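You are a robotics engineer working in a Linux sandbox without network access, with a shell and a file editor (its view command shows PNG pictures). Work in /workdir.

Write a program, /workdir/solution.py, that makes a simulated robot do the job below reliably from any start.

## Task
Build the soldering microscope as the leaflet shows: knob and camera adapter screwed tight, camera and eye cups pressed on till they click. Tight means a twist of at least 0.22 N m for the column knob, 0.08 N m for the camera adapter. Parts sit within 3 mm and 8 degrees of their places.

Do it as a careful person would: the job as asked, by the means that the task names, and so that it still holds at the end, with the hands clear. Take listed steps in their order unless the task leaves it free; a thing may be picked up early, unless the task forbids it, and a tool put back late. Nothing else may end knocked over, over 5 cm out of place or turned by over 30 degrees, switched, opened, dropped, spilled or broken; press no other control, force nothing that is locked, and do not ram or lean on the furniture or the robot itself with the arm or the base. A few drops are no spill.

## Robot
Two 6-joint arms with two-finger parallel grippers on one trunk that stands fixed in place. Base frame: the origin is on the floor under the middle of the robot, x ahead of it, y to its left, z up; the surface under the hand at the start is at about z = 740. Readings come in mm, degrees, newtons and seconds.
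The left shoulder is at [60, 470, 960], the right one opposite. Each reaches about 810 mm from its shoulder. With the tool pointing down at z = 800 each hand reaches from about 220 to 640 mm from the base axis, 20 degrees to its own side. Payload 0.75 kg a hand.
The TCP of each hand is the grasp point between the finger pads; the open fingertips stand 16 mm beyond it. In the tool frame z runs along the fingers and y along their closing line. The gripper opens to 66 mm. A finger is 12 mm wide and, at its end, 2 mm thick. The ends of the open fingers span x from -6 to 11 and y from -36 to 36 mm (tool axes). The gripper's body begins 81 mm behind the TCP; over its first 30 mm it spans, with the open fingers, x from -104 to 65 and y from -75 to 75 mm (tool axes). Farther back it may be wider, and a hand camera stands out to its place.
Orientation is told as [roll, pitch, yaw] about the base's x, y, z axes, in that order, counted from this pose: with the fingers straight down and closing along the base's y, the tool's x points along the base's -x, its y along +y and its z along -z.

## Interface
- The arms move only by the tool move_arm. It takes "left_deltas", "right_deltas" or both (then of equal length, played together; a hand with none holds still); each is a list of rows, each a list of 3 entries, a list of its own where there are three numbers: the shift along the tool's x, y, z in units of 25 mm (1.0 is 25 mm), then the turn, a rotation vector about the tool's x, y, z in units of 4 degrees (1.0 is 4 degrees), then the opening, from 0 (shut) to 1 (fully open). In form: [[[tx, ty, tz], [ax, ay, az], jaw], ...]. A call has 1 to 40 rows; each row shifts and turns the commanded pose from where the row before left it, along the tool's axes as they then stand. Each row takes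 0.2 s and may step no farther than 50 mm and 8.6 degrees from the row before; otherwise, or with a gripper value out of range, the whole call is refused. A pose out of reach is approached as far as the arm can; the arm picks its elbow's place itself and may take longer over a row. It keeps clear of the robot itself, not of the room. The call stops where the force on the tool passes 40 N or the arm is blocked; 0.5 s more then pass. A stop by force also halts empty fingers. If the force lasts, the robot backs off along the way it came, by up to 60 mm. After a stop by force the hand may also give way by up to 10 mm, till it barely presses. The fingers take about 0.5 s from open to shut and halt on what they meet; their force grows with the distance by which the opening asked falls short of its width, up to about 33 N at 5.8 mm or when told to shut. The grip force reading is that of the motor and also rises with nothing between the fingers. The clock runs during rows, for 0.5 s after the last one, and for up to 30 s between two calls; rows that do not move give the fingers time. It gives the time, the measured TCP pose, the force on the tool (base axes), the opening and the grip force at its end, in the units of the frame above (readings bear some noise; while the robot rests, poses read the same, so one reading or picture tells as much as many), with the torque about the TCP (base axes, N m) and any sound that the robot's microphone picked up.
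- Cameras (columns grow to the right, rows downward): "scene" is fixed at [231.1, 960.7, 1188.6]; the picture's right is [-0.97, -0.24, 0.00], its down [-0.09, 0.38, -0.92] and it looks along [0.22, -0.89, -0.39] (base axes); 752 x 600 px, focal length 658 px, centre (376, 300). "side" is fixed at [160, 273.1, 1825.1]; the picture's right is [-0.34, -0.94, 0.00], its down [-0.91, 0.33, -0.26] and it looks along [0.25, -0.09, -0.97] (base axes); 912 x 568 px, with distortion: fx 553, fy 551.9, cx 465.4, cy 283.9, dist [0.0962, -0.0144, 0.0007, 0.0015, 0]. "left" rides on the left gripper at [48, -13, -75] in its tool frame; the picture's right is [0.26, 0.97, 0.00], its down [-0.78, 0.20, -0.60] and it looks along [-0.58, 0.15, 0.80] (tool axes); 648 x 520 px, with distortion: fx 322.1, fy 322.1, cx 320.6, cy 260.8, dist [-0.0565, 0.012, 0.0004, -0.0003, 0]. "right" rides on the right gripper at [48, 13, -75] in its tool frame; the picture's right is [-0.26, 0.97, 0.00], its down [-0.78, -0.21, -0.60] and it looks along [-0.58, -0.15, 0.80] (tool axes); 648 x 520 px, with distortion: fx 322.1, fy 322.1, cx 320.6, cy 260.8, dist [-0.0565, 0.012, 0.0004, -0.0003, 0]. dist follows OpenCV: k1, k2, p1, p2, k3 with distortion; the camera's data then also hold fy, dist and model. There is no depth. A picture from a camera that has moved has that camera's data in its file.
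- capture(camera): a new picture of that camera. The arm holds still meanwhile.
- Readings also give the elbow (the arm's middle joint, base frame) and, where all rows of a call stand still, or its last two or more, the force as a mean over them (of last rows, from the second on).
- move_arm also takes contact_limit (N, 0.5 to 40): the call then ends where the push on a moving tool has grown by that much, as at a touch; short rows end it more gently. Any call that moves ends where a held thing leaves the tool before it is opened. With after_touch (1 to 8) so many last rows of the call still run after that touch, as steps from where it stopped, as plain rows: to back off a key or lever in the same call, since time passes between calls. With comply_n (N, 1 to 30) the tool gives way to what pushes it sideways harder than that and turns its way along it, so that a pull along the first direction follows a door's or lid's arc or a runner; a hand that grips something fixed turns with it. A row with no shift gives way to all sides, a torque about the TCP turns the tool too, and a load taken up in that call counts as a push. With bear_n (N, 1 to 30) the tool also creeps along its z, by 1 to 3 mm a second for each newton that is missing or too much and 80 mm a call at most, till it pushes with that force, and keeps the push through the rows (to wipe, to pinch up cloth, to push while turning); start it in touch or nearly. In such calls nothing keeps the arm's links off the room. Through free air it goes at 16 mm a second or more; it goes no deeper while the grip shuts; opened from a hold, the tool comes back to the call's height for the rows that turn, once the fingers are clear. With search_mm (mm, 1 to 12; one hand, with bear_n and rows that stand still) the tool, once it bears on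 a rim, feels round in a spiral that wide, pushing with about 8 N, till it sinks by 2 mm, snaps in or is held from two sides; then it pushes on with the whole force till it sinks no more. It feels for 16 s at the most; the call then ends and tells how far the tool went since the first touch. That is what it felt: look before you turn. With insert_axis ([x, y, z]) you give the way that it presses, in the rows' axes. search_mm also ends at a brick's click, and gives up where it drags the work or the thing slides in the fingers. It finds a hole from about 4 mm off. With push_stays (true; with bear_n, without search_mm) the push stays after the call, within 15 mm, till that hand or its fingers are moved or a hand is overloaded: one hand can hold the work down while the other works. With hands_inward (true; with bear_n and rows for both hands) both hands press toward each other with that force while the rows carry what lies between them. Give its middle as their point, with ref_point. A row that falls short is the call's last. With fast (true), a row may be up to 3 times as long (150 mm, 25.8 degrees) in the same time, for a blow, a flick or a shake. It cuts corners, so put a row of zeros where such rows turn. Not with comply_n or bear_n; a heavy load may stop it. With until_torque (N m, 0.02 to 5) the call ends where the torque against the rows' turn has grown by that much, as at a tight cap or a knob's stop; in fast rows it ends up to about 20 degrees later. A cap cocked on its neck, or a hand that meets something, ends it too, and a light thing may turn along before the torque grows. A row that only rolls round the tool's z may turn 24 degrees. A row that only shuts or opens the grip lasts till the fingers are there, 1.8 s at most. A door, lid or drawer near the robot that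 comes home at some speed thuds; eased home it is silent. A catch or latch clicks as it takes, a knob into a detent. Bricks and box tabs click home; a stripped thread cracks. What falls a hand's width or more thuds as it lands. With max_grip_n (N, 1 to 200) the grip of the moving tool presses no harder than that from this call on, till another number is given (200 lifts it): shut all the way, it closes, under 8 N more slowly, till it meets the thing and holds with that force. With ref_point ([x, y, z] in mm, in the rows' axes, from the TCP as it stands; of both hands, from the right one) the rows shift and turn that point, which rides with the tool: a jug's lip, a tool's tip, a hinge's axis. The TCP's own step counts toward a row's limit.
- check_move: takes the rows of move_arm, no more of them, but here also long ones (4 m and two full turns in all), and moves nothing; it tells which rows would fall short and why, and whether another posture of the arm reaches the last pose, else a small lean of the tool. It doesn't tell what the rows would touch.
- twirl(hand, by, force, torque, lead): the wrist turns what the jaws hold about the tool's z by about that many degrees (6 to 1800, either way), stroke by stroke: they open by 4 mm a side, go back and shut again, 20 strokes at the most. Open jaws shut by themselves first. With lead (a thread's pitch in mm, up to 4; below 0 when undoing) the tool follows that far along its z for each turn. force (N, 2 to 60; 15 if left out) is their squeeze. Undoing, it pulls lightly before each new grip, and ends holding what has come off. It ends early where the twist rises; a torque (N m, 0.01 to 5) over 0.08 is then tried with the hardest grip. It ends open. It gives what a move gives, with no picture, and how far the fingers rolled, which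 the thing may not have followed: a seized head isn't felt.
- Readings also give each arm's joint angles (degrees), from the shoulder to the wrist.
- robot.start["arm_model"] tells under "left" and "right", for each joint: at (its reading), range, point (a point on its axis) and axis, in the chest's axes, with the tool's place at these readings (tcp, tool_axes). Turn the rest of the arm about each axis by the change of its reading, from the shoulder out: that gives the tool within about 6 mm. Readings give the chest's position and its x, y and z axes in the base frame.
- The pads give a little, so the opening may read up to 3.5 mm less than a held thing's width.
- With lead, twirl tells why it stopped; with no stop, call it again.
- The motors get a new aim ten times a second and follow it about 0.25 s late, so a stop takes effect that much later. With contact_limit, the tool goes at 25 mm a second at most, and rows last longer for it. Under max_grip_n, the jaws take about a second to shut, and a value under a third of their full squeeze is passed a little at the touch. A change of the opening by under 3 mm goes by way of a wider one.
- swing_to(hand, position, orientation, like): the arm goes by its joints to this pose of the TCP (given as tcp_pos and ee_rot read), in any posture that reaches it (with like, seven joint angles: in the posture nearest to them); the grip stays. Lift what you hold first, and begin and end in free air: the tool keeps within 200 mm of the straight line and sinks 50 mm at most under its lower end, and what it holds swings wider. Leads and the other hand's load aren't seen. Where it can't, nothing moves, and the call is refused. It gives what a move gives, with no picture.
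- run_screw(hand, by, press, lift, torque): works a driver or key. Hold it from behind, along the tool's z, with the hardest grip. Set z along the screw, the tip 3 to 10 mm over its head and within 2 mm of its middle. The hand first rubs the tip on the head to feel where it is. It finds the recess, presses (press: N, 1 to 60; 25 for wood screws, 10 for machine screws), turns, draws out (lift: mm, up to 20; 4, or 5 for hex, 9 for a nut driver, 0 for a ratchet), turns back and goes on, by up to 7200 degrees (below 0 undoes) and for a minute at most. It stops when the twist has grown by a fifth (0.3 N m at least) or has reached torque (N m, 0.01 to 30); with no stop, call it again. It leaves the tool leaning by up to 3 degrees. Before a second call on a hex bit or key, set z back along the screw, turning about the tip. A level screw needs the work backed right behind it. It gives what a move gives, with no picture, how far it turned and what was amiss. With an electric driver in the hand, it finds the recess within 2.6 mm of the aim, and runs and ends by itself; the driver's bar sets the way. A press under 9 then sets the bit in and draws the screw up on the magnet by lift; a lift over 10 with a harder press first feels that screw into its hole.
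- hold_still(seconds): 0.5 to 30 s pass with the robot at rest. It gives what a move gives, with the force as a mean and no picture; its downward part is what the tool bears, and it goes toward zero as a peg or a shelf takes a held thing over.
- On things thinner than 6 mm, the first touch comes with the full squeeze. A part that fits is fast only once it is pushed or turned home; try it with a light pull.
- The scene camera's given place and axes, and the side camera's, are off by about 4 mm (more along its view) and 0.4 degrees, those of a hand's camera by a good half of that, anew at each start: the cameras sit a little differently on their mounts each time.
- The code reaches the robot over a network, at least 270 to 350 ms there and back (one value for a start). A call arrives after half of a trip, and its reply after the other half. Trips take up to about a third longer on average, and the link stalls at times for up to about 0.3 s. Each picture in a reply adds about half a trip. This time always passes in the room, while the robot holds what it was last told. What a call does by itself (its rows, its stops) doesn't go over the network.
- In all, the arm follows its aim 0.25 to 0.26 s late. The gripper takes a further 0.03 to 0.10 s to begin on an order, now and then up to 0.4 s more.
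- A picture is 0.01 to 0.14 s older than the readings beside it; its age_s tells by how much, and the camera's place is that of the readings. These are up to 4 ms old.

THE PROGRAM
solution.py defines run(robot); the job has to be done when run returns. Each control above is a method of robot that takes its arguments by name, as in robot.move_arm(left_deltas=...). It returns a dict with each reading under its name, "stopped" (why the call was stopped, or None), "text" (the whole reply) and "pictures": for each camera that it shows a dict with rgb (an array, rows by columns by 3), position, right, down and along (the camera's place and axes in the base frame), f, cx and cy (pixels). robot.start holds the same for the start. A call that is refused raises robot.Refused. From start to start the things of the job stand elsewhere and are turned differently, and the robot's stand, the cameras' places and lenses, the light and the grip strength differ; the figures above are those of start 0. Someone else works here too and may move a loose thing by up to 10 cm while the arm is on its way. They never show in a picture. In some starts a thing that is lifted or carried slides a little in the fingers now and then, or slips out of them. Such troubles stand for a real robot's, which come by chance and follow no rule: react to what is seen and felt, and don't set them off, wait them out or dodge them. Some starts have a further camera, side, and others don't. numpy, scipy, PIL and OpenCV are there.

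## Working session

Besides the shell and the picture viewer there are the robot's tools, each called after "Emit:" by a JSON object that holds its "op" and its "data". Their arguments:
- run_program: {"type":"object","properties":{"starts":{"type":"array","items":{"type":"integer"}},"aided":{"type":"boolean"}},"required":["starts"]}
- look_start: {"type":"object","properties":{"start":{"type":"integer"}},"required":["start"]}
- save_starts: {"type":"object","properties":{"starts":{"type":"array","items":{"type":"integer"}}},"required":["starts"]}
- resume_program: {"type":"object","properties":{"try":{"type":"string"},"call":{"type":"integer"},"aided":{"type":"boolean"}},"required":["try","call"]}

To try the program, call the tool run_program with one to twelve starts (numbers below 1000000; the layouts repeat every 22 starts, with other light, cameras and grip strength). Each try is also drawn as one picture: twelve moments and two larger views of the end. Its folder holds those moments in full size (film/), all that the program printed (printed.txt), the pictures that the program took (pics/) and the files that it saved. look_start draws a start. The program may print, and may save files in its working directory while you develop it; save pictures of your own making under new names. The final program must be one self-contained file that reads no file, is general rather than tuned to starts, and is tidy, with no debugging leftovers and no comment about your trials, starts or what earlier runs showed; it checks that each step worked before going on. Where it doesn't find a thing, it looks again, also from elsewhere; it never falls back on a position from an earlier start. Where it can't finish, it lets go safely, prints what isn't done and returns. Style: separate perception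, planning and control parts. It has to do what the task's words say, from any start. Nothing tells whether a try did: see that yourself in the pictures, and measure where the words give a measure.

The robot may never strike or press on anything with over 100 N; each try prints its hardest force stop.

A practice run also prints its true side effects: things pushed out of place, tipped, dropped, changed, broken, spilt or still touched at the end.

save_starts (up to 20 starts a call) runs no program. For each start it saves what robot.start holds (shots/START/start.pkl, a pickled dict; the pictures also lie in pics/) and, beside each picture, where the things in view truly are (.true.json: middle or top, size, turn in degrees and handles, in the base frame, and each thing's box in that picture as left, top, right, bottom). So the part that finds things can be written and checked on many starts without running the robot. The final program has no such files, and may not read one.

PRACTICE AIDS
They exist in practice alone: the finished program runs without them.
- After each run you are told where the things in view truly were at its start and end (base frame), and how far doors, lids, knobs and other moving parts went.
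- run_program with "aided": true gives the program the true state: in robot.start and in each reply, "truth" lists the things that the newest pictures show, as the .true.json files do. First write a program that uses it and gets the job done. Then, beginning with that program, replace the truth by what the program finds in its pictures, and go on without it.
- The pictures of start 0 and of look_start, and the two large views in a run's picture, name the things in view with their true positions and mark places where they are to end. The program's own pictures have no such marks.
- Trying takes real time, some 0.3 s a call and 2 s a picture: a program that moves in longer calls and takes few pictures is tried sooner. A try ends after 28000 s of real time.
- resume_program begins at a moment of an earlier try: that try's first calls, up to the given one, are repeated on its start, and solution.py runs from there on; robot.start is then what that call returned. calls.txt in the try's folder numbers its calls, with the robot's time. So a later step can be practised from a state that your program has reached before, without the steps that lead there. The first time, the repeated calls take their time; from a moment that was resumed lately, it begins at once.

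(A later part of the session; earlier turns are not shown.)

```bash
cd /workdir && cat src/head.py src/g_control.py src/h_scene.py src/e_paths.py
```

```text
"""Builds the soldering microscope of the leaflet with two arms."""

import copy
import functools
import itertools
import math

import cv2
import numpy as np
from scipy.ndimage import map_coordinates
from scipy.sparse.csgraph import dijkstra
from scipy.spatial import ConvexHull
# ======================================================================================
# Control: moving soft arms with friction to where they should be
# ======================================================================================

STILL = ([0.0, 0.0, 0.0], [0.0, 0.0, 0.0])
PLAY = np.array([0.25, 0.6, 0.48, 0.2, 0.14, 0.36])
STIFFNESS = np.array([1.2, 3.0, 3.3, 0.5, 0.45, 0.17])


def eased(length):
    """Shares of a way of `length` full rows at which rows end, with a gentle start and stop."""
    steps = np.array([0.4, 0.8] + [1.0] * max(math.ceil(length - 2.4), 0) + [0.7, 0.35, 0.15])
    return np.cumsum(steps) / steps.sum()


class Arm:
    """One arm with its gripper and camera.

    A joint stays put while its command lies within its play of it, and trails the command by that much while
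    it moves. `slack` is the command less the reading; each move is led by the play.
    """

    def __init__(self, robot, hand):
        self.robot, self.hand = robot, hand
        self.calibration = Calibration(hand)
        self.slack, self.jaw = np.zeros(6), 1.0
        self.hold, self.partner = None, None
        self.read(robot.start)

    def settle_on(self, T):
        """Refines the coarse joint readings so that they give the finer reading of the tool's pose."""
        for _ in range(3):
            now, points, axes = chain(self.hand, self.q)
            change = np.c_[np.radians(np.cross(axes, now[:3, 3] - points)), 3 * axes]
            gap = twist_between(now, T) * [1, 1, 1, 3, 3, 3]
            self.q = self.q + np.linalg.solve(change @ change.T + 0.02 * np.eye(6), change @ gap)

    def read(self, reply):
        roll, pitch, yaw = reply[f"{self.hand}_ee_rot"]
        self.q = np.delete(np.array(reply[f"{self.hand}_joint angles"], float), 2)
        self.settle_on(pose(reply[f"{self.hand}_tcp_pos"], rot_z(yaw) @ rot_y(pitch) @ rot_x(roll) @ TOOL_DOWN))
        self.opening = float(reply[f"{self.hand}_opening"])
        self.force = np.array(reply[f"{self.hand}_wrist_force"], float)
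        self.torque = np.array(reply[f"{self.hand}_wrist_torque"], float)
        self.stopped = reply.get("stopped")
        self.sound = " ".join(line for line in reply.get("text", "").lower().splitlines() if line.startswith("heard"))
        if self.hold is not None:
            self.held.pose = self.tool @ self.hold.place

    @property
    def held(self):
        return self.hold and self.hold.thing

    @property
    def tool(self):
        return self.calibration.tool(self.q)

    @property
    def solid(self):
        return arm_solid(self.hand, self.q, self.tool, self.opening)

    def picture(self):
        """A new view from the hand's camera, whose pose is still the motors' reading."""
        return View(self.robot.capture(camera=self.hand)["pictures"][self.hand])

    def send(self, commands, rest=2, wait=0, **options):
        """Plays commanded joint postures as rows, with some rows at rest before and after."""
        rows, command = [STILL] * wait, self.q + self.slack
        before = forward(self.hand, command)
        for command in commands:
            after = forward(self.hand, command)
            step = inverse(before) @ after
            turn = vec_of(step[:3, :3]).round(4)
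            count = max(1, math.ceil(norm(step[:3, 3]) / 48), math.ceil(norm(turn) / 8.3))
            rows += [((rot_vec(-turn * k / count) @ step[:3, 3] / (25 * count)).tolist(), (turn / (4 * count)).tolist())
                     for k in range(count)]
            before = after
        rows = [[*row, self.jaw] for row in rows + [STILL] * rest]
        for first in range(0, len(rows), 40):
            reply, resting = self.robot.move_arm(**{f"{self.hand}_deltas": rows[first:first + 40]}, **options), self.partner.q
            self.read(reply)
            self.partner.read(reply)
            self.partner.slack = self.partner.slack + resting - self.partner.q
            if self.stopped:
                break
        self.slack = np.zeros(6) if self.stopped else command - self.q
        if self.held is not None and "left the tool" in (self.stopped or ""):
            raise Setback(f"the {self.held.kind.name} slipped from the fingers")

    def lead(self, postures):
        """For each posture in turn, the slack with which each joint gets there; a joint at rest is eased."""
        slacks, before, slack = [], self.q, self.slack
        for q in postures:
            moving = np.abs(q - before) > 0.004
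            slack = np.where(moving, np.sign(q - before) * PLAY, np.clip(slack, -0.6 * PLAY, 0.6 * PLAY))
            slacks.append(slack)
            before = np.where(moving, q, before)
        return np.array(slacks)

    def follow(self, postures, **options):
        """Moves through joint postures in free air."""
        start, slacks = self.q, self.lead(postures)
        self.send(np.array(postures) + slacks, **options)
        if not self.stopped:
            way = np.sign(slacks[-1]) * (np.abs(slacks[-1]) >= PLAY)
            arrived = (way != 0) & (((self.q - start) * way > 0.04) | (np.abs(postures[-1] - start) > 4))
            self.slack = np.where(arrived, way * PLAY, np.clip(self.slack, -PLAY, PLAY))

    def shift(self, offsets, **options):
        """Moves the command through some offsets from where it is, without turning it."""
        command = forward(self.hand, self.q + self.slack)
        commands = joints_for(self.hand, np.array([shifted(command, offset) for offset in offsets]))
        if np.isnan(commands).any():
            raise Setback(f"the {self.hand} arm cannot reach that far")
        self.send(commands, **options)

    def travel(self, postures, gaps):
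        """Moves along a route, the slower the less room there is."""
        tools = forward(self.hand, postures)
        steps = np.array([twist_between(a, b) for a, b in zip(tools, tools[1:])])
        rows = np.max([np.linalg.norm(steps[:, :3], axis=1) / 36, np.linalg.norm(steps[:, 3:], axis=1) / 7,
                       np.abs(np.diff(postures, axis=0)).max(1) / 8], 0)
        pace = np.clip(gaps[1:] / TRAVEL_GAP, 0.4, 1.0 if self.hold is None else 0.75)
        length = np.r_[0, np.cumsum(rows / pace + 1e-9)]
        places = eased(length[-1]) * length[-1]
        self.follow(np.array([np.interp(places, length, column) for column in postures.T]).T)

    def postures_along(self, poses):
        """Joint readings for true tool poses that lead on from where the tool is."""
        here = self.calibration.joints(self.tool)
        postures = [self.calibration.joints(T) for T in poses]
        if here is None or any(q is None for q in postures):
            raise Setback(f"the {self.hand} arm cannot reach that far")
        return np.array(postures) + (self.q - here if np.abs(self.q - here).max() < 1 else 0)

    def line(self, goal, step):
        """Tool poses on the straight way to a goal, at most `step` mm apart."""
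        start = self.tool
        twist = twist_between(start, goal)
        length = max(norm(twist[:3]), 4 * norm(twist[3:])) / step
        shares = eased(length) if length > 2 else np.array([0.45, 0.85, 1.0])
        return [nudged(start, twist * share) for share in shares]

    def glide(self, goal, step=14.0, **options):
        """Moves the tool straight to a pose through free air."""
        self.follow(self.postures_along(self.line(goal, step)), **options)

    def push(self, postures, force, **options):
        """Follows postures while in touch, with the joints wound up to exert a force at the TCP."""
        T, points, axes = chain(self.hand, self.q)
        windup = np.cross(axes, T[:3, 3] - points) @ force / 1000 / STIFFNESS
        shares = np.minimum(np.arange(1, len(postures) + 1) / min(len(postures), 3), 1)
        self.send(np.array(postures) + self.lead(postures) + np.outer(shares, windup), **options)

    def press(self, goal, force=(0, 0, 0), step=3.0, **options):
        """Moves the tool straight toward a pose while in touch."""
        self.push(self.postures_along(self.line(goal, step)), force, **options)

    def learn(self, goal, gain, free=None):
        """Corrects the slack by how far the arm has missed a goal, or only the line through it along `free`."""
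        miss = twist_between(self.tool, goal)
        if free is not None:
            miss = np.r_[miss[:3] - free * (miss[:3] @ free), 0, 0, 0]
        here, there = self.postures_along([self.tool, nudged(self.tool, miss)])
        self.slack = self.slack - gain * (there - here)

    def relax(self):
        """Lets the command come back to where the arm is, so that it presses on nothing."""
        if np.abs(self.slack / PLAY).max() > 0.3:
            self.send([self.q + self.slack * share for share in (0.5, 0.15, 0.0)])

    def set_jaw(self, opening, rest=3, **options):
        self.jaw = float(np.clip(opening / FULL_OPENING, 0, 1))
        self.send([], rest=rest, **options)


class RunUp:
    """A repeatable way to bring an arm to poses along an axis.

    Each joint comes from the same side every time, and from far enough to take up its play.
    """

    PROFILE = np.array([(1, 1), (1, 1), (0.85, 0.55), (0.68, 0.15), (0.5, 0), (0.32, 0), (0.16, 0), (0.05, 0), (0, 0)])

    def __init__(self, arm, goal, axis, rise=15.0):
        low, high = arm.postures_along([goal, shifted(goal, rise * axis)])
        T, points, axes = chain(arm.hand, low)
        self.arm, self.way = arm, high - low
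        self.side = np.sign(self.way + 0.5 * PLAY * np.clip(np.cross(axes, T[:3, 3] - points) @ axis / 100, -1, 1))
        travel = np.maximum(self.side * self.way, 0)
        self.offsets = self.side * (self.PROFILE @ [travel, np.maximum(PLAY - travel, 0)] - PLAY)
        self.offsets[0] += 2 * self.side * PLAY

    def to(self, goal, **options):
        arm = self.arm
        end = arm.postures_along([goal])[0]
        back = float(np.clip((end + self.way - arm.q) @ self.way / (self.way @ self.way), 0, 1))
        lift = [arm.q + self.side * PLAY * lead + self.way * back * share for lead, share in ((0.6, 0.25), (1, 0.65))]
        arm.send(np.r_[lift, end + self.offsets], **options)

# ======================================================================================
# Control: taking the arms round the room, and looking
# ======================================================================================


class Workshop:
    """The two arms and what they know of the table."""

    def __init__(self, robot):
        self.robot, self.world = robot, World()
        self.arms = {hand: Arm(robot, hand) for hand in HANDS}
        for hand, arm in self.arms.items():
            arm.partner = self.arms[OTHER[hand]]

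    def space(self, arm):
        """The room as an arm meets it now."""
        load = None if arm.held is None else apply(arm.hold.place, arm.held.kind.skin)
        field = self.world.field([arm.held], [arm.partner.solid])
        return Space(arm.calibration, field, max(arm.opening, arm.jaw * FULL_OPENING), load)

    def try_to_go(self, arm, postures, space=None):
        """Takes an arm to the first of some joint postures to which it has a free route; tells whether it had."""
        space = space or self.space(arm)
        routes = (space.route(arm.q, q) for q in itertools.islice((q for q in postures if q is not None), 4))
        route = next(filter(None, routes), None)
        if route is not None:
            arm.travel(*route)
            if arm.stopped:
                raise Setback(f"the {arm.hand} arm was stopped on its way: {arm.stopped}")
        return route is not None

    def go(self, arm, tools):
        """Takes the tool to the first of some poses that leaves it room, or else to the roomiest."""
        space = self.space(arm)
        postures = [q for q in map(arm.calibration.joints, tools) if q is not None]
        if not self.try_to_go(arm, sorted(postures, key=lambda q: -min(space.gap(q), 17.0)), space):
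            raise Setback(f"the {arm.hand} arm finds no free way")

    def face(self, arm, point, distances, direction, near=None, unhidden=True):
        """Points a hand's camera at a point; tells whether that could be done."""
        space = self.space(arm)
        obstacles = Solid.union([self.world.obstacles([arm.held, arm.partner.held]), arm.partner.solid]) if unhidden else None
        return self.try_to_go(arm, space.lookouts(point, distances, direction, arm.q if near is None else near, obstacles), space)

    def park(self, arm):
        """Takes an arm out of the way, if it has a free route."""
        return np.abs(arm.q - PARKED).max() < 6 or self.try_to_go(arm, [PARKED])

    def take_arm(self, hand):
        """The arm of that side, with the other one out of its way."""
        arm = self.arms[hand]
        if not (self.park(arm.partner) or (self.park(arm) and self.park(arm.partner))):
            raise Setback(f"the {arm.partner.hand} arm finds no way out")
        return arm

    def shot(self, arm):
        """A picture from a hand's camera, with what both arms hide in it."""
        view, other = arm.picture(), arm.partner
        camera = inverse(arm.tool @ arm.calibration.mount)
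        view.blockers = finger_blockers(camera @ arm.tool, arm.opening) + finger_blockers(camera @ other.tool, other.opening)
        view.blockers += other.solid.subset(np.s_[2:]).placed(camera).bounding_planes()
        return arm, view, arm.q

    def look(self, arm, things=(), helper=None, earlier=(), shaken=False):
        """Takes pictures, and fits the hands' cameras, what the first holds, the assembly and the given things to them."""
        seated = sorted(self.world.seated(), key=lambda t: t.solid.distance(arm.tool[None, :3, 3], 999)[0])
        shots = [self.shot(a) for a in (arm, helper) if a is not None]
        return self.interpret(shots, list(dict.fromkeys([*things, *seated[:4]])), earlier, shaken)

    def interpret(self, shots, things=(), earlier=(), shaken=False):
        """Fits cameras and things to new shots and earlier views, and learns from that where the arms truly are."""
        world, (holder, first, posture), marks = self.world, shots[0], [self.world.mat, self.world.stand, *things]
        world.steady(shaken)
        changes = [arm.calibration.place(view, q) for arm, view, q in shots]
        views, hold = [view for _, view, _ in shots] + list(earlier), holder.hold
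        before = {mover: mover.pose for mover in [world.stand, *world.seated(), *things, *views]}

        def run_fit():
            for mover, where in before.items():
                mover.pose = where
            if hold is not None:
                hold.ready(first.pose @ inverse(holder.calibration.mount))
            return Fit(views, marks + [holder.held] * (hold is not None), world, holder.held).run()

        fit = run_fit()
        if hold is not None:
            if hold.has_slipped(fit, holder.calibration.mount):
                fit = run_fit()
            hold.take_in(fit, holder.calibration.mount)
        placed = False
        for (arm, view, _), change in reversed(list(zip(shots, changes))):
            found, expected = fit.tally(marks, [view])
            placed = found > max(25, 0.5 * expected) or (placed and fit.support(holder.held, views[1:]) > 0.5)
            if placed:
                arm.calibration.learn(change, twist_between(before[view], view.pose), view.cov, fit.cov_of(view))
                view.cov = fit.cov_of(view)
            else:
                view.pose = before[view]
        for thing in [world.stand, *things]:
            if fit.support(thing) < 0.5:
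                thing.move_to((thing.bearer.pose @ inverse(before[thing.bearer]) if thing.seated else pose()) @ before[thing])
        if hold is not None:
            holder.held.pose = holder.calibration.tool(posture) @ hold.place
        return fit

    def watch(self, holder, point):
        """Brings the other hand's camera to where it sees a point from aside of the holder's line of sight."""
        helper, across = holder.partner, unit(holder.tool[:3, 1] * [1, 1, 0])
        natural = unit((point - shoulder(helper.hand)) * [1, 1, 0])
        direction = unit(across * np.sign(across @ natural) + natural) - 0.4 * UP
        return helper if self.face(helper, point, (150, 190, 250, 320), direction) else None

    def locate_stand(self):
        """Finds the mat with the stand on it; its pose then anchors everything else."""
        pictures = {name: picture for name, picture in self.robot.start["pictures"].items() if name not in HANDS}
        for _ in range(3):
            views = [View(picture) for picture in pictures.values()]
            where = find_mat(views)
            if where is not None:
                both = Thing(MAT_WITH_STAND, where, spread((8, 8, 0), (0, 0, 1.5)))
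                Fit(views, [both], self.world).run()
                self.world.mat.pose = self.world.stand.pose = both.pose
                return
            pictures = {name: self.robot.capture(camera=name)["pictures"][name] for name in pictures}
        raise Setback("the mat is not in sight")

    def sweep(self, arm, spots, turn=0.0):
        """Shots from above of some points of the bench, each from its distance and from a side of its own."""
        shots = []
        for index, (point, distance) in enumerate(spots):
            direction = unit(point - shoulder(arm.hand)) * [0.5, 0.5, 0] + rot_z(140 * index + turn) @ [0.25, 0, -1]
            if self.face(arm, point, (distance, distance + 70), direction, unhidden=False):
                shots.append(self.shot(arm))
        return shots

    def survey(self, turn=0.0):
        """Looks over the whole table with both hands; returns the views."""
        views = []
        for hand in HANDS:
            arm, side = self.take_arm(hand), SIDE[hand]
            spots = [((0, 40 * side), 360), ((-50, 0), 330)]
            for row, y in enumerate((80, 200, 320, 450)):
                spots += [((x, y * side), 265 + x / 8) for x in (-140, 20, 180)[::1 - 2 * (row % 2)]]
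            shots = self.sweep(arm, [(apply(self.world.mat.pose, (*spot, 15)), distance) for spot, distance in spots], turn)
            if not arm.calibration.is_mounted:
                arm.calibration.mount = fit_mount(hand, [(view, arm.opening) for _, view, _ in shots[::3]])
                arm.calibration.is_mounted = True
                for _, view, _ in shots:
                    view.blockers = finger_blockers(inverse(arm.calibration.mount), arm.opening)
            views += [self.interpret([shot]).views[0] for shot in shots]
        return views

    def take_stock(self):
        """Finds all that is on the table, with the arms kept well above it meanwhile."""
        world = self.world
        self.locate_stand()
        behind = apply(world.stand.pose, (COLUMN_X + 90, 0, 0))[0]
        world.clutter = [Solid.of(box((190, 1300), (-1200, 1200), (TABLE_Z, TABLE_Z + 85), WOOD)
                                  + box((behind, 1300), (-1200, 1200), (TABLE_Z, TABLE_Z + 280), WOOD))]
        world.map_fixtures()
        views = self.survey()
        world.clutter = []
        finder = Finder(views, world)
        finder.find_leaflet()
        finder.find_cloths()
        finder.find(world.parts)
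        world.map_fixtures()

    def search(self, point=None, turn=0.0):
        """Looks for the parts that have gone astray, round a point or else all over the table."""
        world = self.world
        for arm in self.arms.values():
            arm.jaw = 1.0
        if point is None:
            views = self.survey(turn)
        else:
            arm = self.take_arm(min(HANDS, key=lambda hand: norm(point - shoulder(hand))))
            spots = [(np.r_[point[:2], TABLE_Z + 20] + rot_z(turn + angle) @ (55, 0, 0), 270) for angle in (0, 90, 180, 270)]
            views = [self.interpret([shot]).views[0] for shot in self.sweep(arm, spots, turn)]
        if views:
            for thing in [t for t in world.parts if t.pose is not None and not t.seated]:
                world.loosen(thing)
                nearest = sorted(views, key=lambda view: norm(view.eye - thing.middle))[:4]
                where, fit = thing.pose, Fit(nearest, [thing], world).run(rough=False)
                if fit.support(thing) < 0.6:
                    thing.pose = None if fit.misses(thing) else where
            Finder(views, world).find([t for t in world.parts if t.pose is None])
# ======================================================================================
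# Planning: reach, clearance, routes and places to look from
# ======================================================================================

SAFE_LOW = np.array([-170.0, -60.0, 32.0, -165.0, 12.0, -165.0])
SAFE_HIGH = np.array([170.0, 69.2, 150.0, 165.0, 120.0, 165.0])
PARKED = np.array([-22.0, -8.0, 84.0, 0.0, 92.0, 0.0])
TRAVEL_GAP = 24.0
JOINT_REACH = np.array([9.0, 9.0, 7.0, 2.5, 3.5, 2.0])


class Setback(Exception):
    """A step went wrong in a way that another attempt may mend."""


def aimed(hand, point, lean, swing_=0.0, roll=0.0):
    """Tool axes that lean away from the shoulder by `lean`, swung about the vertical and rolled."""
    away = point - shoulder(hand)
    return rot_z(math.degrees(math.atan2(away[1], away[0])) + swing_) @ rot_y(-lean) @ TOOL_DOWN @ rot_z(roll)


def awkwardness(q):
    """Cost of postures near the arm's limits or near a stretched elbow or wrist; infinite beyond them."""
    room = np.minimum(q - SAFE_LOW, SAFE_HIGH - q)
    cost = (np.maximum(1 - room / [20, 7, 25, 70, 22, 60], 0) ** 2) @ [1, 2, 2, 1, 2, 1]
    return np.where((room > 0).all(-1), cost, np.inf)


def least(measure, poses, points, margins=1.0):
    """For each pose, the least distance that `measure` gives for some points carried by it, in shares of margins."""
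    count = max(1, 30000 // len(points))
    return np.concatenate([np.zeros(0)] + [(measure(carried(poses[first:first + count], points)) / margins).min(1)
                                           for first in range(0, len(poses), count)])


def between(start, end):
    """Postures some millimetres apart on the joints' straight way, both ends included."""
    return np.linspace(start, end, 3 + int(norm((end - start) * JOINT_REACH) / 7))


class Space:
    """The room as one arm meets it, with its fingers at some opening and perhaps a load (points, tool frame)."""

    MARKS = np.array([(0, 0, 16.0), (0, 75, -100), (0, -75, -100), (-100, 0, -110)])

    def __init__(self, calibration, field, opening=FULL_OPENING, load=None):
        self.calibration, self.hand, self.field = calibration, calibration.hand, field
        self.skin = np.concatenate([both_fingers(FINGER_SKIN[::2], opening), BODY_SKIN, WRIST_SKIN] + ([] if load is None else [load]))

    def reach(self, T):
        """Joint readings for a tool pose, or None where the arm cannot take it with room to spare."""
        q = self.calibration.joints(T)
        return q if q is not None and (q > SAFE_LOW).all() and (q < SAFE_HIGH).all() else None

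    def gaps(self, postures):
        """Least distance of the arm, the hand and its load from the obstacles in each posture, and where the hand is."""
        tools, links = self.calibration.bodies(np.asarray(postures))
        gaps = np.minimum(least(self.field.coarse, tools, self.skin), self.field.coarse(links).min(1))
        return gaps, carried(tools, self.MARKS)

    def gap(self, q):
        return self.gaps([q])[0][0]

    def exits(self, q):
        """Postures that withdraw the hand from where it is, without turning it."""
        T = self.calibration.tool(q)
        inward = unit((shoulder(self.hand) - T[:3, 3]) * [1, 1, 0])
        ways = [UP, -T[:3, 2], UP - T[:3, 2]] + [rot_z(turn) @ inward + rise * UP for turn in (0, 80, -80) for rise in (0.15, 1)]
        postures = self.calibration.rough_joints(np.array([T] + [shifted(T, far * unit(way)) for way in ways for far in (35, 80, 150, 250)]))
        return q + (postures[1:] - postures[0])[np.abs(postures[1:] - postures[0]).max(1) < 75]

    def route(self, start, goal):
        """Close postures from start to goal that keep the best clearance to be had, and their gaps; None if there are none."""
        ends = np.array([start, goal])
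        raised = [(a[0], lift, bend, *b[3:]) for a, b, lift, bend in itertools.product(ends, ends, (-15, 8, 28), (65, 95))]
        vias = np.concatenate([self.exits(start), self.exits(goal), raised])
        nodes = np.r_[ends, vias[(vias > JOINT_LOW + 2).all(1) & (vias < JOINT_HIGH - 2).all(1) & (vias[:, 4] > 8) & (vias[:, 2] > 25)]]
        own, marks = self.gaps(ends)

        @functools.cache
        def along(a, b):
            gaps, places = self.gaps(between(nodes[a], nodes[b]))
            return gaps, np.linalg.norm(places[:, None] - marks, axis=-1).mean(-1)

        for wanted, slope in ((TRAVEL_GAP, 0.16), (15.0, 0.06), (9.0, 0.0)):
            def is_free(a, b):
                gaps, away = along(min(a, b), max(a, b))
                return (gaps >= np.minimum((own - 3 + slope * away).min(1), wanted)).all()

            lengths = np.linalg.norm((nodes[:, None] - nodes) * JOINT_REACH, axis=-1) + 60
            for _ in range(250):
                before, path = dijkstra(lengths, indices=0, return_predecessors=True)[1], [1]
                while path[0] > 0:
                    path.insert(0, before[path[0]])
                if path[0] < 0:
                    break
                legs = list(zip(path, path[1:]))
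                blocked = [leg for leg in legs if not is_free(*leg)]
                if not blocked:
                    postures = np.concatenate([between(nodes[a], nodes[b]) for a, b in legs])
                    return postures, self.gaps(postures)[0]
                lengths[tuple(np.transpose(blocked))] = 0
                lengths[:, [node for node in path[1:-1] if not is_free(node, node)]] = 0
        return None

    def lookouts(self, point, distances, direction, near, obstacles=None):
        """Free postures, not far from `near`, whose camera sees a point clear of the fingers along some direction.

        If obstacles are given, none of them may hide the point but from close to it.
        """
        mount = self.calibration.mount
        sight = mount[:3, :3] @ unit([0, -0.36, 1])
        axes = np.array([aimed(self.hand, point, *angles)
                         for angles in itertools.product(range(-10, 101, 10), (-60, -40, -20, 0, 20, 40, 60), range(-180, 180, 30))])
        tools = np.tile(np.eye(4), (len(distances), len(axes), 1, 1))
        tools[..., :3, :3], tools[..., :3, 3] = axes, [point - axes @ (sight * distance + mount[:3, 3]) for distance in distances]
        postures = self.calibration.rough_joints(tools)
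        askew = np.degrees(np.arccos(np.clip(axes @ sight @ unit(direction), -1, 1)))
        costs = askew / 12 + np.nan_to_num(np.abs(postures - near).sum(-1)) / 130 + awkwardness(postures)
        costs += np.subtract(distances, distances[0])[:, None] / 50
        best = np.argsort(costs, axis=None)[:min(600, np.isfinite(costs).sum())]
        for T in tools.reshape(-1, 4, 4)[best[self.gaps(postures.reshape(-1, 6)[best])[0] > TRAVEL_GAP]] if len(best) else ():
            eye = apply(T, mount[:3, 3])
            sights = unit(point + corners((-8, 8), (-8, 8), (0, 12)) - eye)
            if obstacles is None or (obstacles.cast(eye, sights)[0] > norm(point - eye) - 45).mean() > 0.7:
                yield self.reach(T)
```

```bash
cd /workdir && cat src/b_models.py; cat solution.py; cat dev/c.py; cat dev/g1.py
```

```text
# ======================================================================================
# Models: the kit, the robot's hand and the known world (mm; a part's z is its axis)
# ======================================================================================

MIRROR = (math.nan,) * 3
BLACK, WHITE, GREEN, WOOD = (62, 62, 68), (228, 228, 228), (79, 150, 127), (175, 169, 156)
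BLUE, YELLOW, RED, BRASS = (50, 125, 215), (205, 160, 40), (200, 75, 65), (170, 140, 50)
BROWN, GLASS, NAVY, GREY = (100, 75, 50), (45, 47, 55), (55, 70, 130), (95, 95, 95)
TABLE_Z, MAT_X, MAT_Y, MAT_TOP = 740.0, (-163.0, 157.0), 400.0, 9.0
BENCH_X, BENCH_Y, BASE_X, BASE_Y = (-208.0, 590.0), 595.0, (-87.5, 131.3), 84.3
BASE_TOP, COLUMN_X, WASHER_PROPS = 27.2, 98.0, 7.0


def disc(r, z, colour, x=0.0):
    return tube(r, z, z + 0.05, colour, at=(x, 0, 0))


def drum(r, z0, z1, colour, bevels, **place):
    """A cylinder whose lower and upper rim are bevelled."""
    pieces = tube(r, z0 + bevels[0], z1 - bevels[1], colour, **place)
    for bevel, span in zip(bevels, ((z0, z0 + bevels[0] + 1), (z1 - bevels[1] - 1, z1))):
        pieces += tube(r - bevel, *span, colour, **place) if bevel else []
    return pieces


class Kind:
    """A kind of thing: its shape, the turn after which it looks alike, whether it fits upside down too, and where."""

    def __init__(self, name, pieces, period=0.0, reversible=False, mouth=(0, 0, 0)):
        self.name, self.solid, self.period, self.reversible = name, Solid.of(pieces), period, reversible
        self.mouth, self.skin = np.array(mouth, float), self.solid.skin(5.0)
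        self.middle = (self.skin.min(0) + self.skin.max(0)) / 2
        self.radius = float(np.linalg.norm(self.skin - self.middle, axis=1).max())
        a, b, c = self.solid.sizes.T
        volumes = np.where(self.solid.is_box, 4 * a * b, math.pi * (a * a - b * b)) * c
        self.centre, self.weight = volumes @ self.solid.frames[:, :3, 3] / volumes.sum(), 2e-5 * volumes.sum()

    @property
    def is_round(self):
        return self.period == 0

    def difference(self, a, b):
        """How far apart, at most, two poses put the points of the thing."""
        return np.linalg.norm(apply(a, self.skin) - apply(b, self.skin), axis=1).max()

    def rests(self):
        """The rotations in which the thing rests on a level surface, the upright one first."""
        points, downs = self.solid.skin(2.0) - self.centre, [-UP]
        hull = ConvexHull(points)
        points, facets = points[hull.vertices], hull.equations
        ring = np.array([rot_z(turn) @ rot_y(9) @ UP for turn in range(0, 360, 30)])
        for facet in facets[np.argsort(-facets[:, 3])]:
            down = facet[:3]
            if (points @ swing(UP, down) @ ring.T).max(0).min() > -facet[3] + (-0.1 if self.is_round else 0.2):
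                if self.is_round:
                    down = np.array([math.hypot(*down[:2]), 0, down[2]])
                down = -np.abs(down) if self.reversible else down
                if min(angle_between(down, other) for other in downs) > 35:
                    downs.append(down)
        return [np.eye(3)] + [swing(down, -UP) for down in downs[1:]]


def stand_pieces():
    outline, column = (BASE_X, (-BASE_Y, BASE_Y)), (COLUMN_X, 0, 0)
    pieces = slab(*outline, (MAT_TOP, 23), 17.6, BLACK) + slab(*outline, (23, BASE_TOP), 17.6, WHITE)
    pieces += box((-28.5, 28.5), (-50.5, 50.5), (BASE_TOP - 0.1, BASE_TOP + 0.02), BLACK)
    for side in (1, -1):
        pieces += tube(4, BASE_TOP, BASE_TOP + 14, MIRROR, at=(0, 69 * side, 0))
        pieces += tube(2.5, BASE_TOP, BASE_TOP + 8, MIRROR, at=(42, 34 * side, 0))
    pieces += tube(24, BASE_TOP, 33.7, BLACK, at=column) + tube(17, 33.7, 119.4, MIRROR, at=column)
    return pieces + tube(12, 119.4, 212, MIRROR, at=column) + tube(4, 212, 218.8, MIRROR, at=column)


def focus_arm_pieces():
    pieces = tube(36.9, 0.3, 17.2, WHITE, 25.3) + tube(20.9, 0, 43.4, WHITE, 12.7, at=(COLUMN_X, 0, 0))
    pieces += box((44.6, 80.7), (-18.6, 18.6), (1.6, 38.4), WHITE) + box((28, 50), (-15.9, 15.9), (1.4, 16.7), WHITE)
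    for roll in (90, -90):
        pieces += drum(17.8, 27.3, 43.9, BLACK, (0, 1.2), at=(63.1, 0, 20.7), turn=rot_x(roll))
    return pieces


def head_pieces():
    pieces = slab((-29, 29), (-51.9, 51.9), (8.7, 31.6), 10.2, WHITE) + tube(24.7, 0, 8.7, BLACK, 20.6)
    pieces += tube(11.2, 31.6, 36.8, MIRROR, at=(12, 0, 0)) + disc(7.9, 36.8, GLASS, 12)
    for side in (1, -1):
        pieces += tube(14.9, -8, 29.1, BLACK, 11.9, at=(-16.7, 33 * side, 31.6), turn=rot_y(-30))
    return pieces


MAT = Kind("mat", slab(MAT_X, (-MAT_Y, MAT_Y), (0, MAT_TOP), 8, BROWN, GREEN), period=360)
STAND = Kind("stand", stand_pieces(), period=360)
MAT_WITH_STAND = Kind("mat with stand", slab(MAT_X, (-MAT_Y, MAT_Y), (0, MAT_TOP), 8, BROWN, GREEN) + stand_pieces())
LEAFLET = Kind("leaflet", box((0, 4), (-212, 212), (0, 305), WHITE, turn=rot_y(30))
               + box((0, 180), (-212, 212), (-4, -1), WHITE), period=360)
PLATE = Kind("stage plate", box((-28, 28), (-50, 50), (0, 9), BLUE), period=180, reversible=True)
CLIP = Kind("stage clip", tube(7, 0, 10, MIRROR, 3) + tube(7.9, 9.7, 15.3, MIRROR, top=GREY) + tube(6.9, 14, 16.3, MIRROR)
            + box((-46.1, -4), (-4.4, 4.4), (5.6, 6.4), MIRROR), period=360)
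LAMP_HEAD = {"at": (3.2, 0, 50.4), "turn": rot_y(118.4)}
LAMP = Kind("spot lamp", tube(12.8, 0, 15.6, BLACK, 4.6) + tube(8.9, 15.6, 43.6, YELLOW)
            + drum(9.9, -15.6, 14.8, YELLOW, (2, 1), **LAMP_HEAD) + tube(8.5, 14.8, 14.85, MIRROR, **LAMP_HEAD), period=360)
RING_LIGHT = Kind("ring light", tube(42, 0.5, 15.4, BLACK, 23.9) + tube(19.9, 0, 23.6, BLACK, 12.7, at=(COLUMN_X, 0, 0))
                  + box((36, 83), (-13.7, 13.7), (0.5, 11.5), BLACK) + disc(5.1, 11.5, RED, 60.6),
                  period=360, mouth=(COLUMN_X, 0, 0))
LENS = Kind("guard lens", tube(22.7, 0, 10.1, BLACK) + tube(27.9, 10.1, 18.7, RED) + disc(20.9, 18.8, GLASS)
            + disc(9.3, 18.85, NAVY))
SLEEVE = Kind("spacer sleeve", tube(17.9, 0, 21.5, BRASS, 13), reversible=True)
FOCUS_ARM = Kind("focus arm", focus_arm_pieces(), period=360, mouth=(COLUMN_X, 0, 0))
WASHER = Kind("column washer", tube(18.8, 0, 3.5, BLACK, 13.1), reversible=True)
KNOB = Kind("column knob", tube(17.7, 0, 10.1, BLACK) + drum(19.8, 10.1, 23.9, BLACK, (0, 1.9)))
ZOOM = Kind("zoom body", tube(24.4, 0, 32.3, BLACK) + tube(28.9, 32.3, 69.8, WHITE) + drum(19.8, 69.8, 78, MIRROR, (0, 1.2))
            + disc(14.8, 78, GLASS) + disc(6.7, 78.05, NAVY))
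HEAD = Kind("prism head", head_pieces(), period=360)
ADAPTER = Kind("camera adapter", tube(15.5, 0, 6, MIRROR, 12) + drum(15.6, 6, 32.1, MIRROR, (0, 0.7)) + disc(12, 5.9, GLASS)
               + tube(11.5, 32.1, 37.9, BLACK) + disc(3.6, 37.9, NAVY))
CAMERA = Kind("camera", tube(16.9, 0, 7.5, BLACK, 12.2) + disc(12.2, 6.9, BLACK) + drum(22, 7, 33, BLUE, (1.5, 1.2))
              + sum((tube(22.04, z - 0.6, z + 0.6, BLACK, 21) for z in (20.2, 24.2, 28.2)), []))
EYEPIECE = Kind("eyepiece", tube(11.4, 0, 22, MIRROR) + tube(14.8, 22, 43.8, BLACK) + tube(14.85, 35.8, 38.2, YELLOW, 14)
                + drum(11.7, 43.8, 49.2, BLACK, (0, 1)) + disc(4.2, 49.2, NAVY))
CUP = Kind("eye cup", tube(17, 0, 12.9, BLACK, 12.2), reversible=True)
KIT = (PLATE, CLIP, CLIP, LAMP, LAMP, RING_LIGHT, LENS, SLEEVE, FOCUS_ARM, WASHER, KNOB, ZOOM, HEAD, ADAPTER,
       CAMERA, EYEPIECE, EYEPIECE, CUP, CUP)
TABLE = Solid.of(box((190, 1300), (-1200, 1200), (TABLE_Z - 40, TABLE_Z), WOOD))
TRUNK = Solid.of(box((-300, 195), (-610, 610), (760, 836), BLACK) + tube(60, 836, 990, BLACK, at=(60, 470, 0))
                 + tube(60, 836, 990, BLACK, at=(60, -470, 0)))


def corners(x, y, z):
    return np.array(list(itertools.product(x, y, z)), float)


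def hull_points(vertices, spacing):
    """Points spread over the convex hull of some vertices, the vertices included."""
    points = []
    for a, b, c in vertices[ConvexHull(vertices).simplices]:
        count = math.ceil(2 * max(norm(a - b), norm(b - c), norm(c - a)) / spacing)
        points += [a + (b - a) * i / count + (c - a) * j / count for i in range(count + 1) for j in range(count + 1 - i)]
    points = np.array(points)
    return np.r_[vertices, points[np.unique(np.round(points / spacing), axis=0, return_index=True)[1]]]


FULL_OPENING = 66.0
TIP_FRONT, TIP_BACK = np.array([8.38, 0.55, 17.5]), np.array([-1.59, 0.13, 16.46])
BACK_EDGE, FRONT_EDGE = np.array([-23.06, 5.91, -45.0]), np.array([16.91, 19.07, -25.0])
FINGER_HULLS = (
    np.array([TIP_FRONT, TIP_BACK, (8.4, 2, 15.5), (-1.6, 2, 15), (-25, 6, -50), (-25, 25, -50), (19, 5, -34),
              (19, 23, -34), (-22, 7, -58), (-22, 25, -58), (19, 7, -58), (19, 25, -58)]),
    np.array([(x, y, z) for y in (6, 26.5) for x, z in ((18, -34), (28, -43), (31, -49), (30, -56), (24, -62), (0, -58))]),
    corners((-17, 24), (7, 33), (-98, -59)))
BODY_BOXES = (((-30, 31), (-75, 75), (-104, -96)), ((-28, 28), (-31, 31), (-145, -104)),
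              ((-106, -28), (-23, 23), (-142, -97)), ((30, 66), (-24, 24), (-96, -72)))
FINGER_SKIN = np.concatenate([hull_points(h, s) for h, s in zip(FINGER_HULLS, (5.0, 10.0, 14.0))])
BODY_SKIN = np.concatenate([hull_points(corners(*spans), 16.0) for spans in BODY_BOXES])
FINGER_PLANES = [np.unique(ConvexHull(h).equations.round(5), axis=0) for h in FINGER_HULLS]
LINK_RADIUS = 38.0
WRIST_SKIN = np.array([rot_z(turn) @ (LINK_RADIUS, 0, z) for turn in range(0, 360, 45) for z in (-160, -185, -210)])


def both_fingers(points, opening):
    """Points of the finger on the +y side, given from its pad, for both fingers in the tool frame."""
    points = points + [0, opening / 2, 0]
    return np.r_[points, points * [1, -1, 1]]


def finger_blockers(tool, opening):
    """The fingers as convex bodies, each a set of planes in the base frame."""
    bodies = []
    for planes, side in itertools.product(FINGER_PLANES, (1, -1)):
        normals = (planes[:, :3] * [1, side, 1]) @ tool[:3, :3].T
        bodies.append(np.c_[normals, planes[:, 3] - planes[:, 1] * opening / 2 - normals @ tool[:3, 3]])
    return bodies


def link_skin(joints, axes):
    """Points on the outside of the upper arm and the forearm, from the chains of many postures."""
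    skins = []
    for first, shares in ((1, np.linspace(0.7, 1, 3)), (2, np.linspace(0.1, 1, 12))):
        a, b, across = joints[:, first, None], joints[:, first + 1, None], axes[:, first, None]
        under = np.cross(unit(b - a), across)
        skins += [a + (b - a) * shares[:, None] + LINK_RADIUS * (c * across + s * under)
                  for c, s in ((1, 0), (-1, 0), (0, 1), (0, -1), (0.7, 0.7), (-0.7, 0.7), (0.7, -0.7), (-0.7, -0.7))]
    return np.concatenate(skins, 1).astype(np.float32)


def arm_solid(hand, q, tool, opening):
    """An arm at the joint angles q with its hand at a pose; the first two pieces enclose the fingers."""
    _, elbow, wrist = chain(hand, q)[1][1:4]
    reach = opening / 2 + 33
    fingers = ((-25, 31), (-reach, reach), (-98, -30)), ((-14, 17), (10 - reach, reach - 10), (-30, 18))
    hand_ = [box(*spans, BLACK) for spans in fingers + BODY_BOXES]
    links = [tube(LINK_RADIUS, -LINK_RADIUS, norm(b - a) + past, BLACK, at=a, turn=swing(UP, b - a))
             for a, b, past in ((shoulder(hand), elbow, LINK_RADIUS), (elbow, wrist, LINK_RADIUS), (wrist, apply(tool, -140 * UP), 0))]
    return Solid.union([Solid.of(sum(hand_, [])).placed(tool), Solid.of(sum(links, []))])


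def nominal_mount(hand):
    """Pose of a hand's camera in the tool frame, by design."""
    s = SIDE[hand]
    u, _, vt = np.linalg.svd(np.array([[0.256 * s, 0.9667, 0], [-0.7757, 0.2053 * s, -0.5968],
                                       [-0.5769, 0.153 * s, 0.8024]]).T)
    return pose((47.7, -12.7 * s, -75.0), u @ vt)


def spread(shift, turn):
    """Covariance of a twist from the standard deviations of its shifts and turns."""
    return np.diag(np.r_[np.broadcast_to(shift, 3), np.broadcast_to(turn, 3)] ** 2.0 + 1e-8)


def moved_cov(cov, frame, point):
    """The covariance of a twist in a frame, as that of a twist about a point in base axes."""
    change = np.kron(np.eye(2), frame[:3, :3])
    change[:3, 3:] = np.radians(np.cross(frame[:3, :3].T, point - frame[:3, 3])).T
    return change @ cov @ change.T


def ground_height(x, y):
    """Height of the bench, the mat or the stand's base at places in the mat's frame."""
    on_mat = (x > MAT_X[0]) & (x < MAT_X[1]) & (np.abs(y) < MAT_Y)
    return np.where((x > BASE_X[0]) & (x < BASE_X[1]) & (np.abs(y) < BASE_Y), BASE_TOP, MAT_TOP * on_mat)


class Thing:
    """A thing in the room; cov is that of a twist about its middle, None if its pose is certain."""

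    def __init__(self, kind, where=None, cov=None):
        self.kind, self.pose, self.cov = kind, where, cov
        self.bearer, self.riders, self.shunned = None, [], []

    @property
    def seated(self):
        return self.bearer is not None

    @property
    def stack(self):
        """The thing and all that bears it."""
        return [self] + (self.bearer.stack if self.seated else [])

    @property
    def solid(self):
        return self.kind.solid.placed(self.pose)

    @property
    def middle(self):
        return apply(self.pose, self.kind.middle)

    def move_to(self, where):
        for rider in self.riders:
            rider.move_to(where @ inverse(self.pose) @ rider.pose)
        self.pose = where

    def nudge(self, twist):
        self.move_to(shifted(turned_about(self.pose, self.middle, rot_vec(twist[3:])), twist[:3]))

    def seat_on(self, bearer):
        self.bearer = bearer
        bearer.riders.append(self)


def is_level(thing, mat):
    """Whether a thing stands upright or upside down, all of it on one level."""
    x, y, _ = apply(inverse(mat) @ thing.pose, thing.kind.skin).T
    return abs(thing.pose[2, 2]) > 0.999 and np.ptp(ground_height(x, y)) == 0


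class World:
    """What is known about the table and the things on it."""

    def __init__(self):
        self.mat, self.stand, self.leaflet = Thing(MAT), Thing(STAND), Thing(LEAFLET)
        self.parts = [Thing(kind) for kind in KIT]
        self.clutter, self.fixtures = [], None

    def things(self):
        return [t for t in [self.mat, self.stand, self.leaflet] + self.parts if t.pose is not None]

    def seated(self):
        return [t for t in self.parts if t.seated]

    def solids(self, without=()):
        return [TABLE, TRUNK] + [t.solid for t in self.things() if t not in without]

    def obstacles(self, without=()):
        return Solid.union(self.solids(without) + self.clutter)

    def loosen(self, thing, shift=2.0):
        """Lets a loose thing's pose be fitted anew, as far as what it rests on allows."""
        level = is_level(thing, self.mat.pose)
        thing.cov = spread((shift, shift, 0.3), (0.3, 0.3, 1.5 * shift)) if level else spread((shift, shift, 0.7 * shift), 1.5 * shift)

    def steady(self, shaken):
        """Lets the stand and the seated parts be fitted anew; after a touch they may have slid or turned."""
        self.stand.cov = spread((1, 1, 0), (0, 0, 0.5)) if shaken else None
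        for thing in self.seated():
            play = spread(0.3, (0.2, 0.2, 2.0 if shaken else 0.4))
            thing.cov = moved_cov(play, thing.pose @ pose(thing.kind.mouth), thing.middle)

    def map_fixtures(self):
        fixtures = self.obstacles([self.stand, *self.parts])
        self.fixtures = Field((130, -860, TABLE_Z - 8), (850, 760, TABLE_Z + 540), 4.0).plus(fixtures)

    def field(self, without=(), further=()):
        solids = [t.solid for t in [self.stand, *self.parts] if t.pose is not None and t not in without]
        return self.fixtures.plus(Solid.union(solids + list(further)))
import sys; sys.path.insert(0,'/workdir/dev')
from c import *
with_overlays()
def tr(*names):
    t=Rec.current.truth or []
    return ' '.join(f"{n}:{[int(v) for v in x['centre']]}/{x.get('yaw')}/{x.get('tilt')}" for n in names for x in t if n in x['name'])
def yaw_truth(n):
    return ([x.get('yaw') for x in Rec.current.truth or [] if n in x['name']]+[None])[0]
def screw(b,arm,m,helper):
    th=arm.held; m.n('look',th,b.look(arm,helper,True),tr('knob','adapter','head','focus'))
    y0=yaw_truth('head')
    if helper: b.shop.park(helper)
    s=Strokes(arm,m,b.shop.space(arm),b.move.opening); note('range',s.first,s.last)
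    s.turn(2.0); m.n('turn',arm.torque*100); m.n('look',th,b.look(arm,None,True),tr('knob','adapter','head','focus'))
    k=0
    while s.turned<2600:
        s.go_back(); st=s.turn(until_torque=.12); m.n('turn',s.turned,arm.opening,arm.torque*100); k+=1
        if th.kind is ADAPTER or k%4==0 or st:
            Rec.current.capture(camera=arm.hand); note(tr('knob','adapter','head','zoom','focus'))
            if th.kind is ADAPTER and y0 is not None and yaw_truth('head') is not None and abs(wrap(yaw_truth('head')-y0))>8: note('HEAD TURNS'); break
        if st: break
    if th.kind is KNOB:
        s.go_back(); s.turn(most=35,pace=3); m.n('tight',s.turned,arm.torque*100)
    else:
        for F in (0,6,12):
            s.go_back(); s.turn(F,most=8,pace=2); m.n('tight',F,s.turned,arm.torque*100); Rec.current.capture(camera=arm.hand); note(tr('adapter','head','zoom','focus'))
        d=yaw_truth('head')
        if d is not None and y0 is not None:
            h=m.step.on.thing; h.move_to(h.pose@pose(rotation=rot_z(wrap(d-y0))))
def snap(b,arm,m,helper):
    th=arm.held; m.n('look',th,b.look(arm,helper,True),tr('head','focus'))
    for F in (0,3,6,9,12,16,20,25):
        arm.press(m.tool(-m.step.travel),-F*m.axis); m.n('press',F); c='click' in arm.sound
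        m.n('look',th,b.look(arm,helper,True),tr('head','focus'))
        if c or arm.stopped: break
Builder.screw=screw; Builder.snap=snap
def run(robot):
    b=Builder(Rec(robot)); b.ATTEMPTS=3; b.shop.take_stock(); checkpoint(b,'stock')
    try:
        for i,step in list(enumerate(b.steps))[5:]:
            b.do(step); checkpoint(b,f'{i}done'); note('DONE',i,tr('ring light','focus','head'),[round(yaw_of(t.pose),1) for t in b.world.seated() if not t.kind.is_round])
    except Setback as e: note('GAVE UP',e)
import os; os.environ['OMP_NUM_THREADS']='1'; os.environ['OPENBLAS_NUM_THREADS']='1'
import sys; sys.path.insert(0,'/workdir/dev')
import load as L; L.load(); globals().update({k:v for k,v in L._ns.items() if not k.startswith('_')})
from rec import *
from mont import mont
cv2.setNumThreads(1)
np.set_printoptions(precision=2,suppress=True,linewidth=200)
def TT(r,h):
    a,b,c=r[h+'_ee_rot']; return pose(r[h+'_tcp_pos'],rot_z(c)@rot_y(b)@rot_x(a)@TOOL_DOWN)
def fmt(a,w=6,p=2): return ''.join(f'{x:{w}.{p}f}' for x in a)
import json
def truth(s):
    seen={}
    for f in sorted(glob.glob(f'/workdir/shots/{s%22}/pics/*.true.json')):
        for t in json.load(open(f))['things']: seen[(t['name'],tuple(t['centre']))]=t
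    return list(seen.values())
def kind_of(n): return [k for k in KIT if k.name in n and not(k is CAMERA)][0]
import state
def vs_truth(th):
    r=Rec.current; tr=r and r.truth
    tr=tr and (tr['things'] if isinstance(tr,dict) else tr)
    c=[np.array(t['centre']) for t in tr or [] if th is not None and th.pose is not None and th.kind.name in t['name'] and th.kind is not CAMERA]
    return 'T(%s)'%fmt(min((th.middle-x for x in c),key=norm),3,0) if c else ''
def note(*a):
    out=[]; th=None
    for x in a:
        if isinstance(x,Thing): th=x
        elif isinstance(x,Fit): out.append(vs_truth(th)+'['+' | '.join(('%d/%d '%tuple(x.tally([th],[v])) if th else '')+'bg %d/%d'%tuple(x.tally([t for t in x.things if t is not th],[v])) for v in x.views)+']')
        elif isinstance(x,np.ndarray): out.append('('+' '.join(f'{v:.1f}' for v in x.ravel())+')')
        elif isinstance(x,float): out.append(f'{x:.1f}')
        else: out.append(str(x))
    r=Rec.current
    open('notes.txt','a').write((f'{r.base+len(r.log)-1} ' if r else '')+' '.join(out)+'\n')
def checkpoint(ws,name,extra=None):
    ws.extra=extra; state.save(ws,name)
L._ns.update(note=note,checkpoint=checkpoint)
def overlay(w,view,things,name):
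    im=view.image[...,::-1].copy()
    for t in things:
        if t.pose is not None and view.inside(view.project(apply(t.pose,t.kind.skin))).any():
            e=Edges(view,t.solid,w.solids([t]),6,300)
            for u in e.uv: cv2.circle(im,(int(u[0]*4),int(u[1]*4)),3,(0,255,255) if t.kind in(MAT,STAND) else (255,0,255),-1,cv2.LINE_AA,shift=2)
    os.makedirs('ov',exist_ok=True); cv2.imwrite(f'ov/{name}.jpg',im)
def with_overlays():
    old=Workshop.interpret
    def new(self,shots,*a,**k):
        fit=old(self,shots,*a,**k)
        if len(fit.things)>2:
            for k,v in enumerate(fit.views[:len(shots)]): overlay(self.world,v,fit.things,self.robot.base+len(self.robot.log)-len(shots)+k)
        return fit
    Workshop.interpret=new
def resume(robot,run,name):
    base=dict(l.split() for l in open(f'/workdir/runs/{run}/states.txt'))[name]; open('base.txt','w').write(base+' '+run)
    return state.restore(f'/workdir/runs/{run}/state_{name}.pk',Rec(robot,int(base)))
from c import *
import time,resource
def worlds():
    out={int(f.split('world')[-1][:-4]):f for f in glob.glob('/workdir/dev/world[0-9]*.pkl')}
    for f in sorted(glob.glob('/workdir/runs/*/state_stock.pk')): out[int(f.split('_start')[1].split('/')[0])%22]=f
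    return out
def loadworld(s):
    f=worlds()[s]
    if f.endswith('.pk'):
        b=state.restore(f,None); return b.world,{h:a.calibration for h,a in b.arms.items()}
    poses,clutter,cal=pickle.load(open(f,'rb')); w=World(); w.clutter=clutter
    for t,p in zip([w.mat,w.stand,w.leaflet]+w.parts,poses): t.pose=p
    w.map_fixtures()
    return w,cal
def lean(T): return angle_between(T[:3,2],-UP)
if __name__=='__main__':
  if '-g' in sys.argv:
    for k in dict.fromkeys(KIT):
        t0=time.time(); g=grips_of(k); print(k.name,len(patches(k)),len(g),round(time.time()-t0,1),end=' | ')
    print(len(FINGER_SKIN),len(BODY_SKIN))
  for s in [int(a) for a in sys.argv[1:] if a.isdigit()] or sorted(worlds())[('-odd' in sys.argv)::1+('-odd' in sys.argv or '-even' in sys.argv)]:
    w,cal=loadworld(s); print('==',s,w.stand.pose[:3,3].round(),[t.kind.name for t in w.parts if t.pose is None] or ''); T0=time.time(); total=0
    for st in leaflet_steps():
        t0=time.time(); out=''; ths=[t for t in w.parts if t.kind is st.kind and not t.seated]; th=ths[0]; P0=None
        for n in range(8):
            opts=[(*Planner(w,cal,t).plan(st),t) for t in ths if t.pose is not None]
            c,m,th=min(opts,key=lambda o:o[0],default=(99,None,th))
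            if m is None:
                m=next(filter(None,(Planner(w,cal,t).make_way(st) for t in ths if t.pose is not None)),None)
                if m is not None: out+=f' CLEAR {m.thing.kind.name} {m.hand[0]} @{m.goal[0,3]:.0f},{m.goal[1,3]:.0f}'; m.thing.pose=m.goal; total+=1; continue
            if m is None: out+=' NONE '+str([(t.middle.round(),t.pose[2,2].round(1)) for t in ths if t.pose is not None]); break
            a,b=th.pose@m.grip,m.goal@m.grip; total+=1
            out+=f' [{c:.1f} {m.hand[0]} {lean(a):.0f}>{lean(b):.0f} w{m.width:.0f}'+('' if m.is_final else f' @{b[0,3]:.0f},{b[1,3]:.0f} z{m.goal[2,2]:.1f}')+']'
            th.pose=m.goal
            if m.is_final: break
        th.pose=st.goal(w); th.seat_on(st.bearer(w)); st.thing=th
        if '-v' in sys.argv or n>1 or c>4.5: print(f'  {st.kind.name:15s}{time.time()-t0:4.1f}s',out)
    print('  carries',total,'time',round(time.time()-T0),'MB',resource.getrusage(0).ru_maxrss//1024)
```

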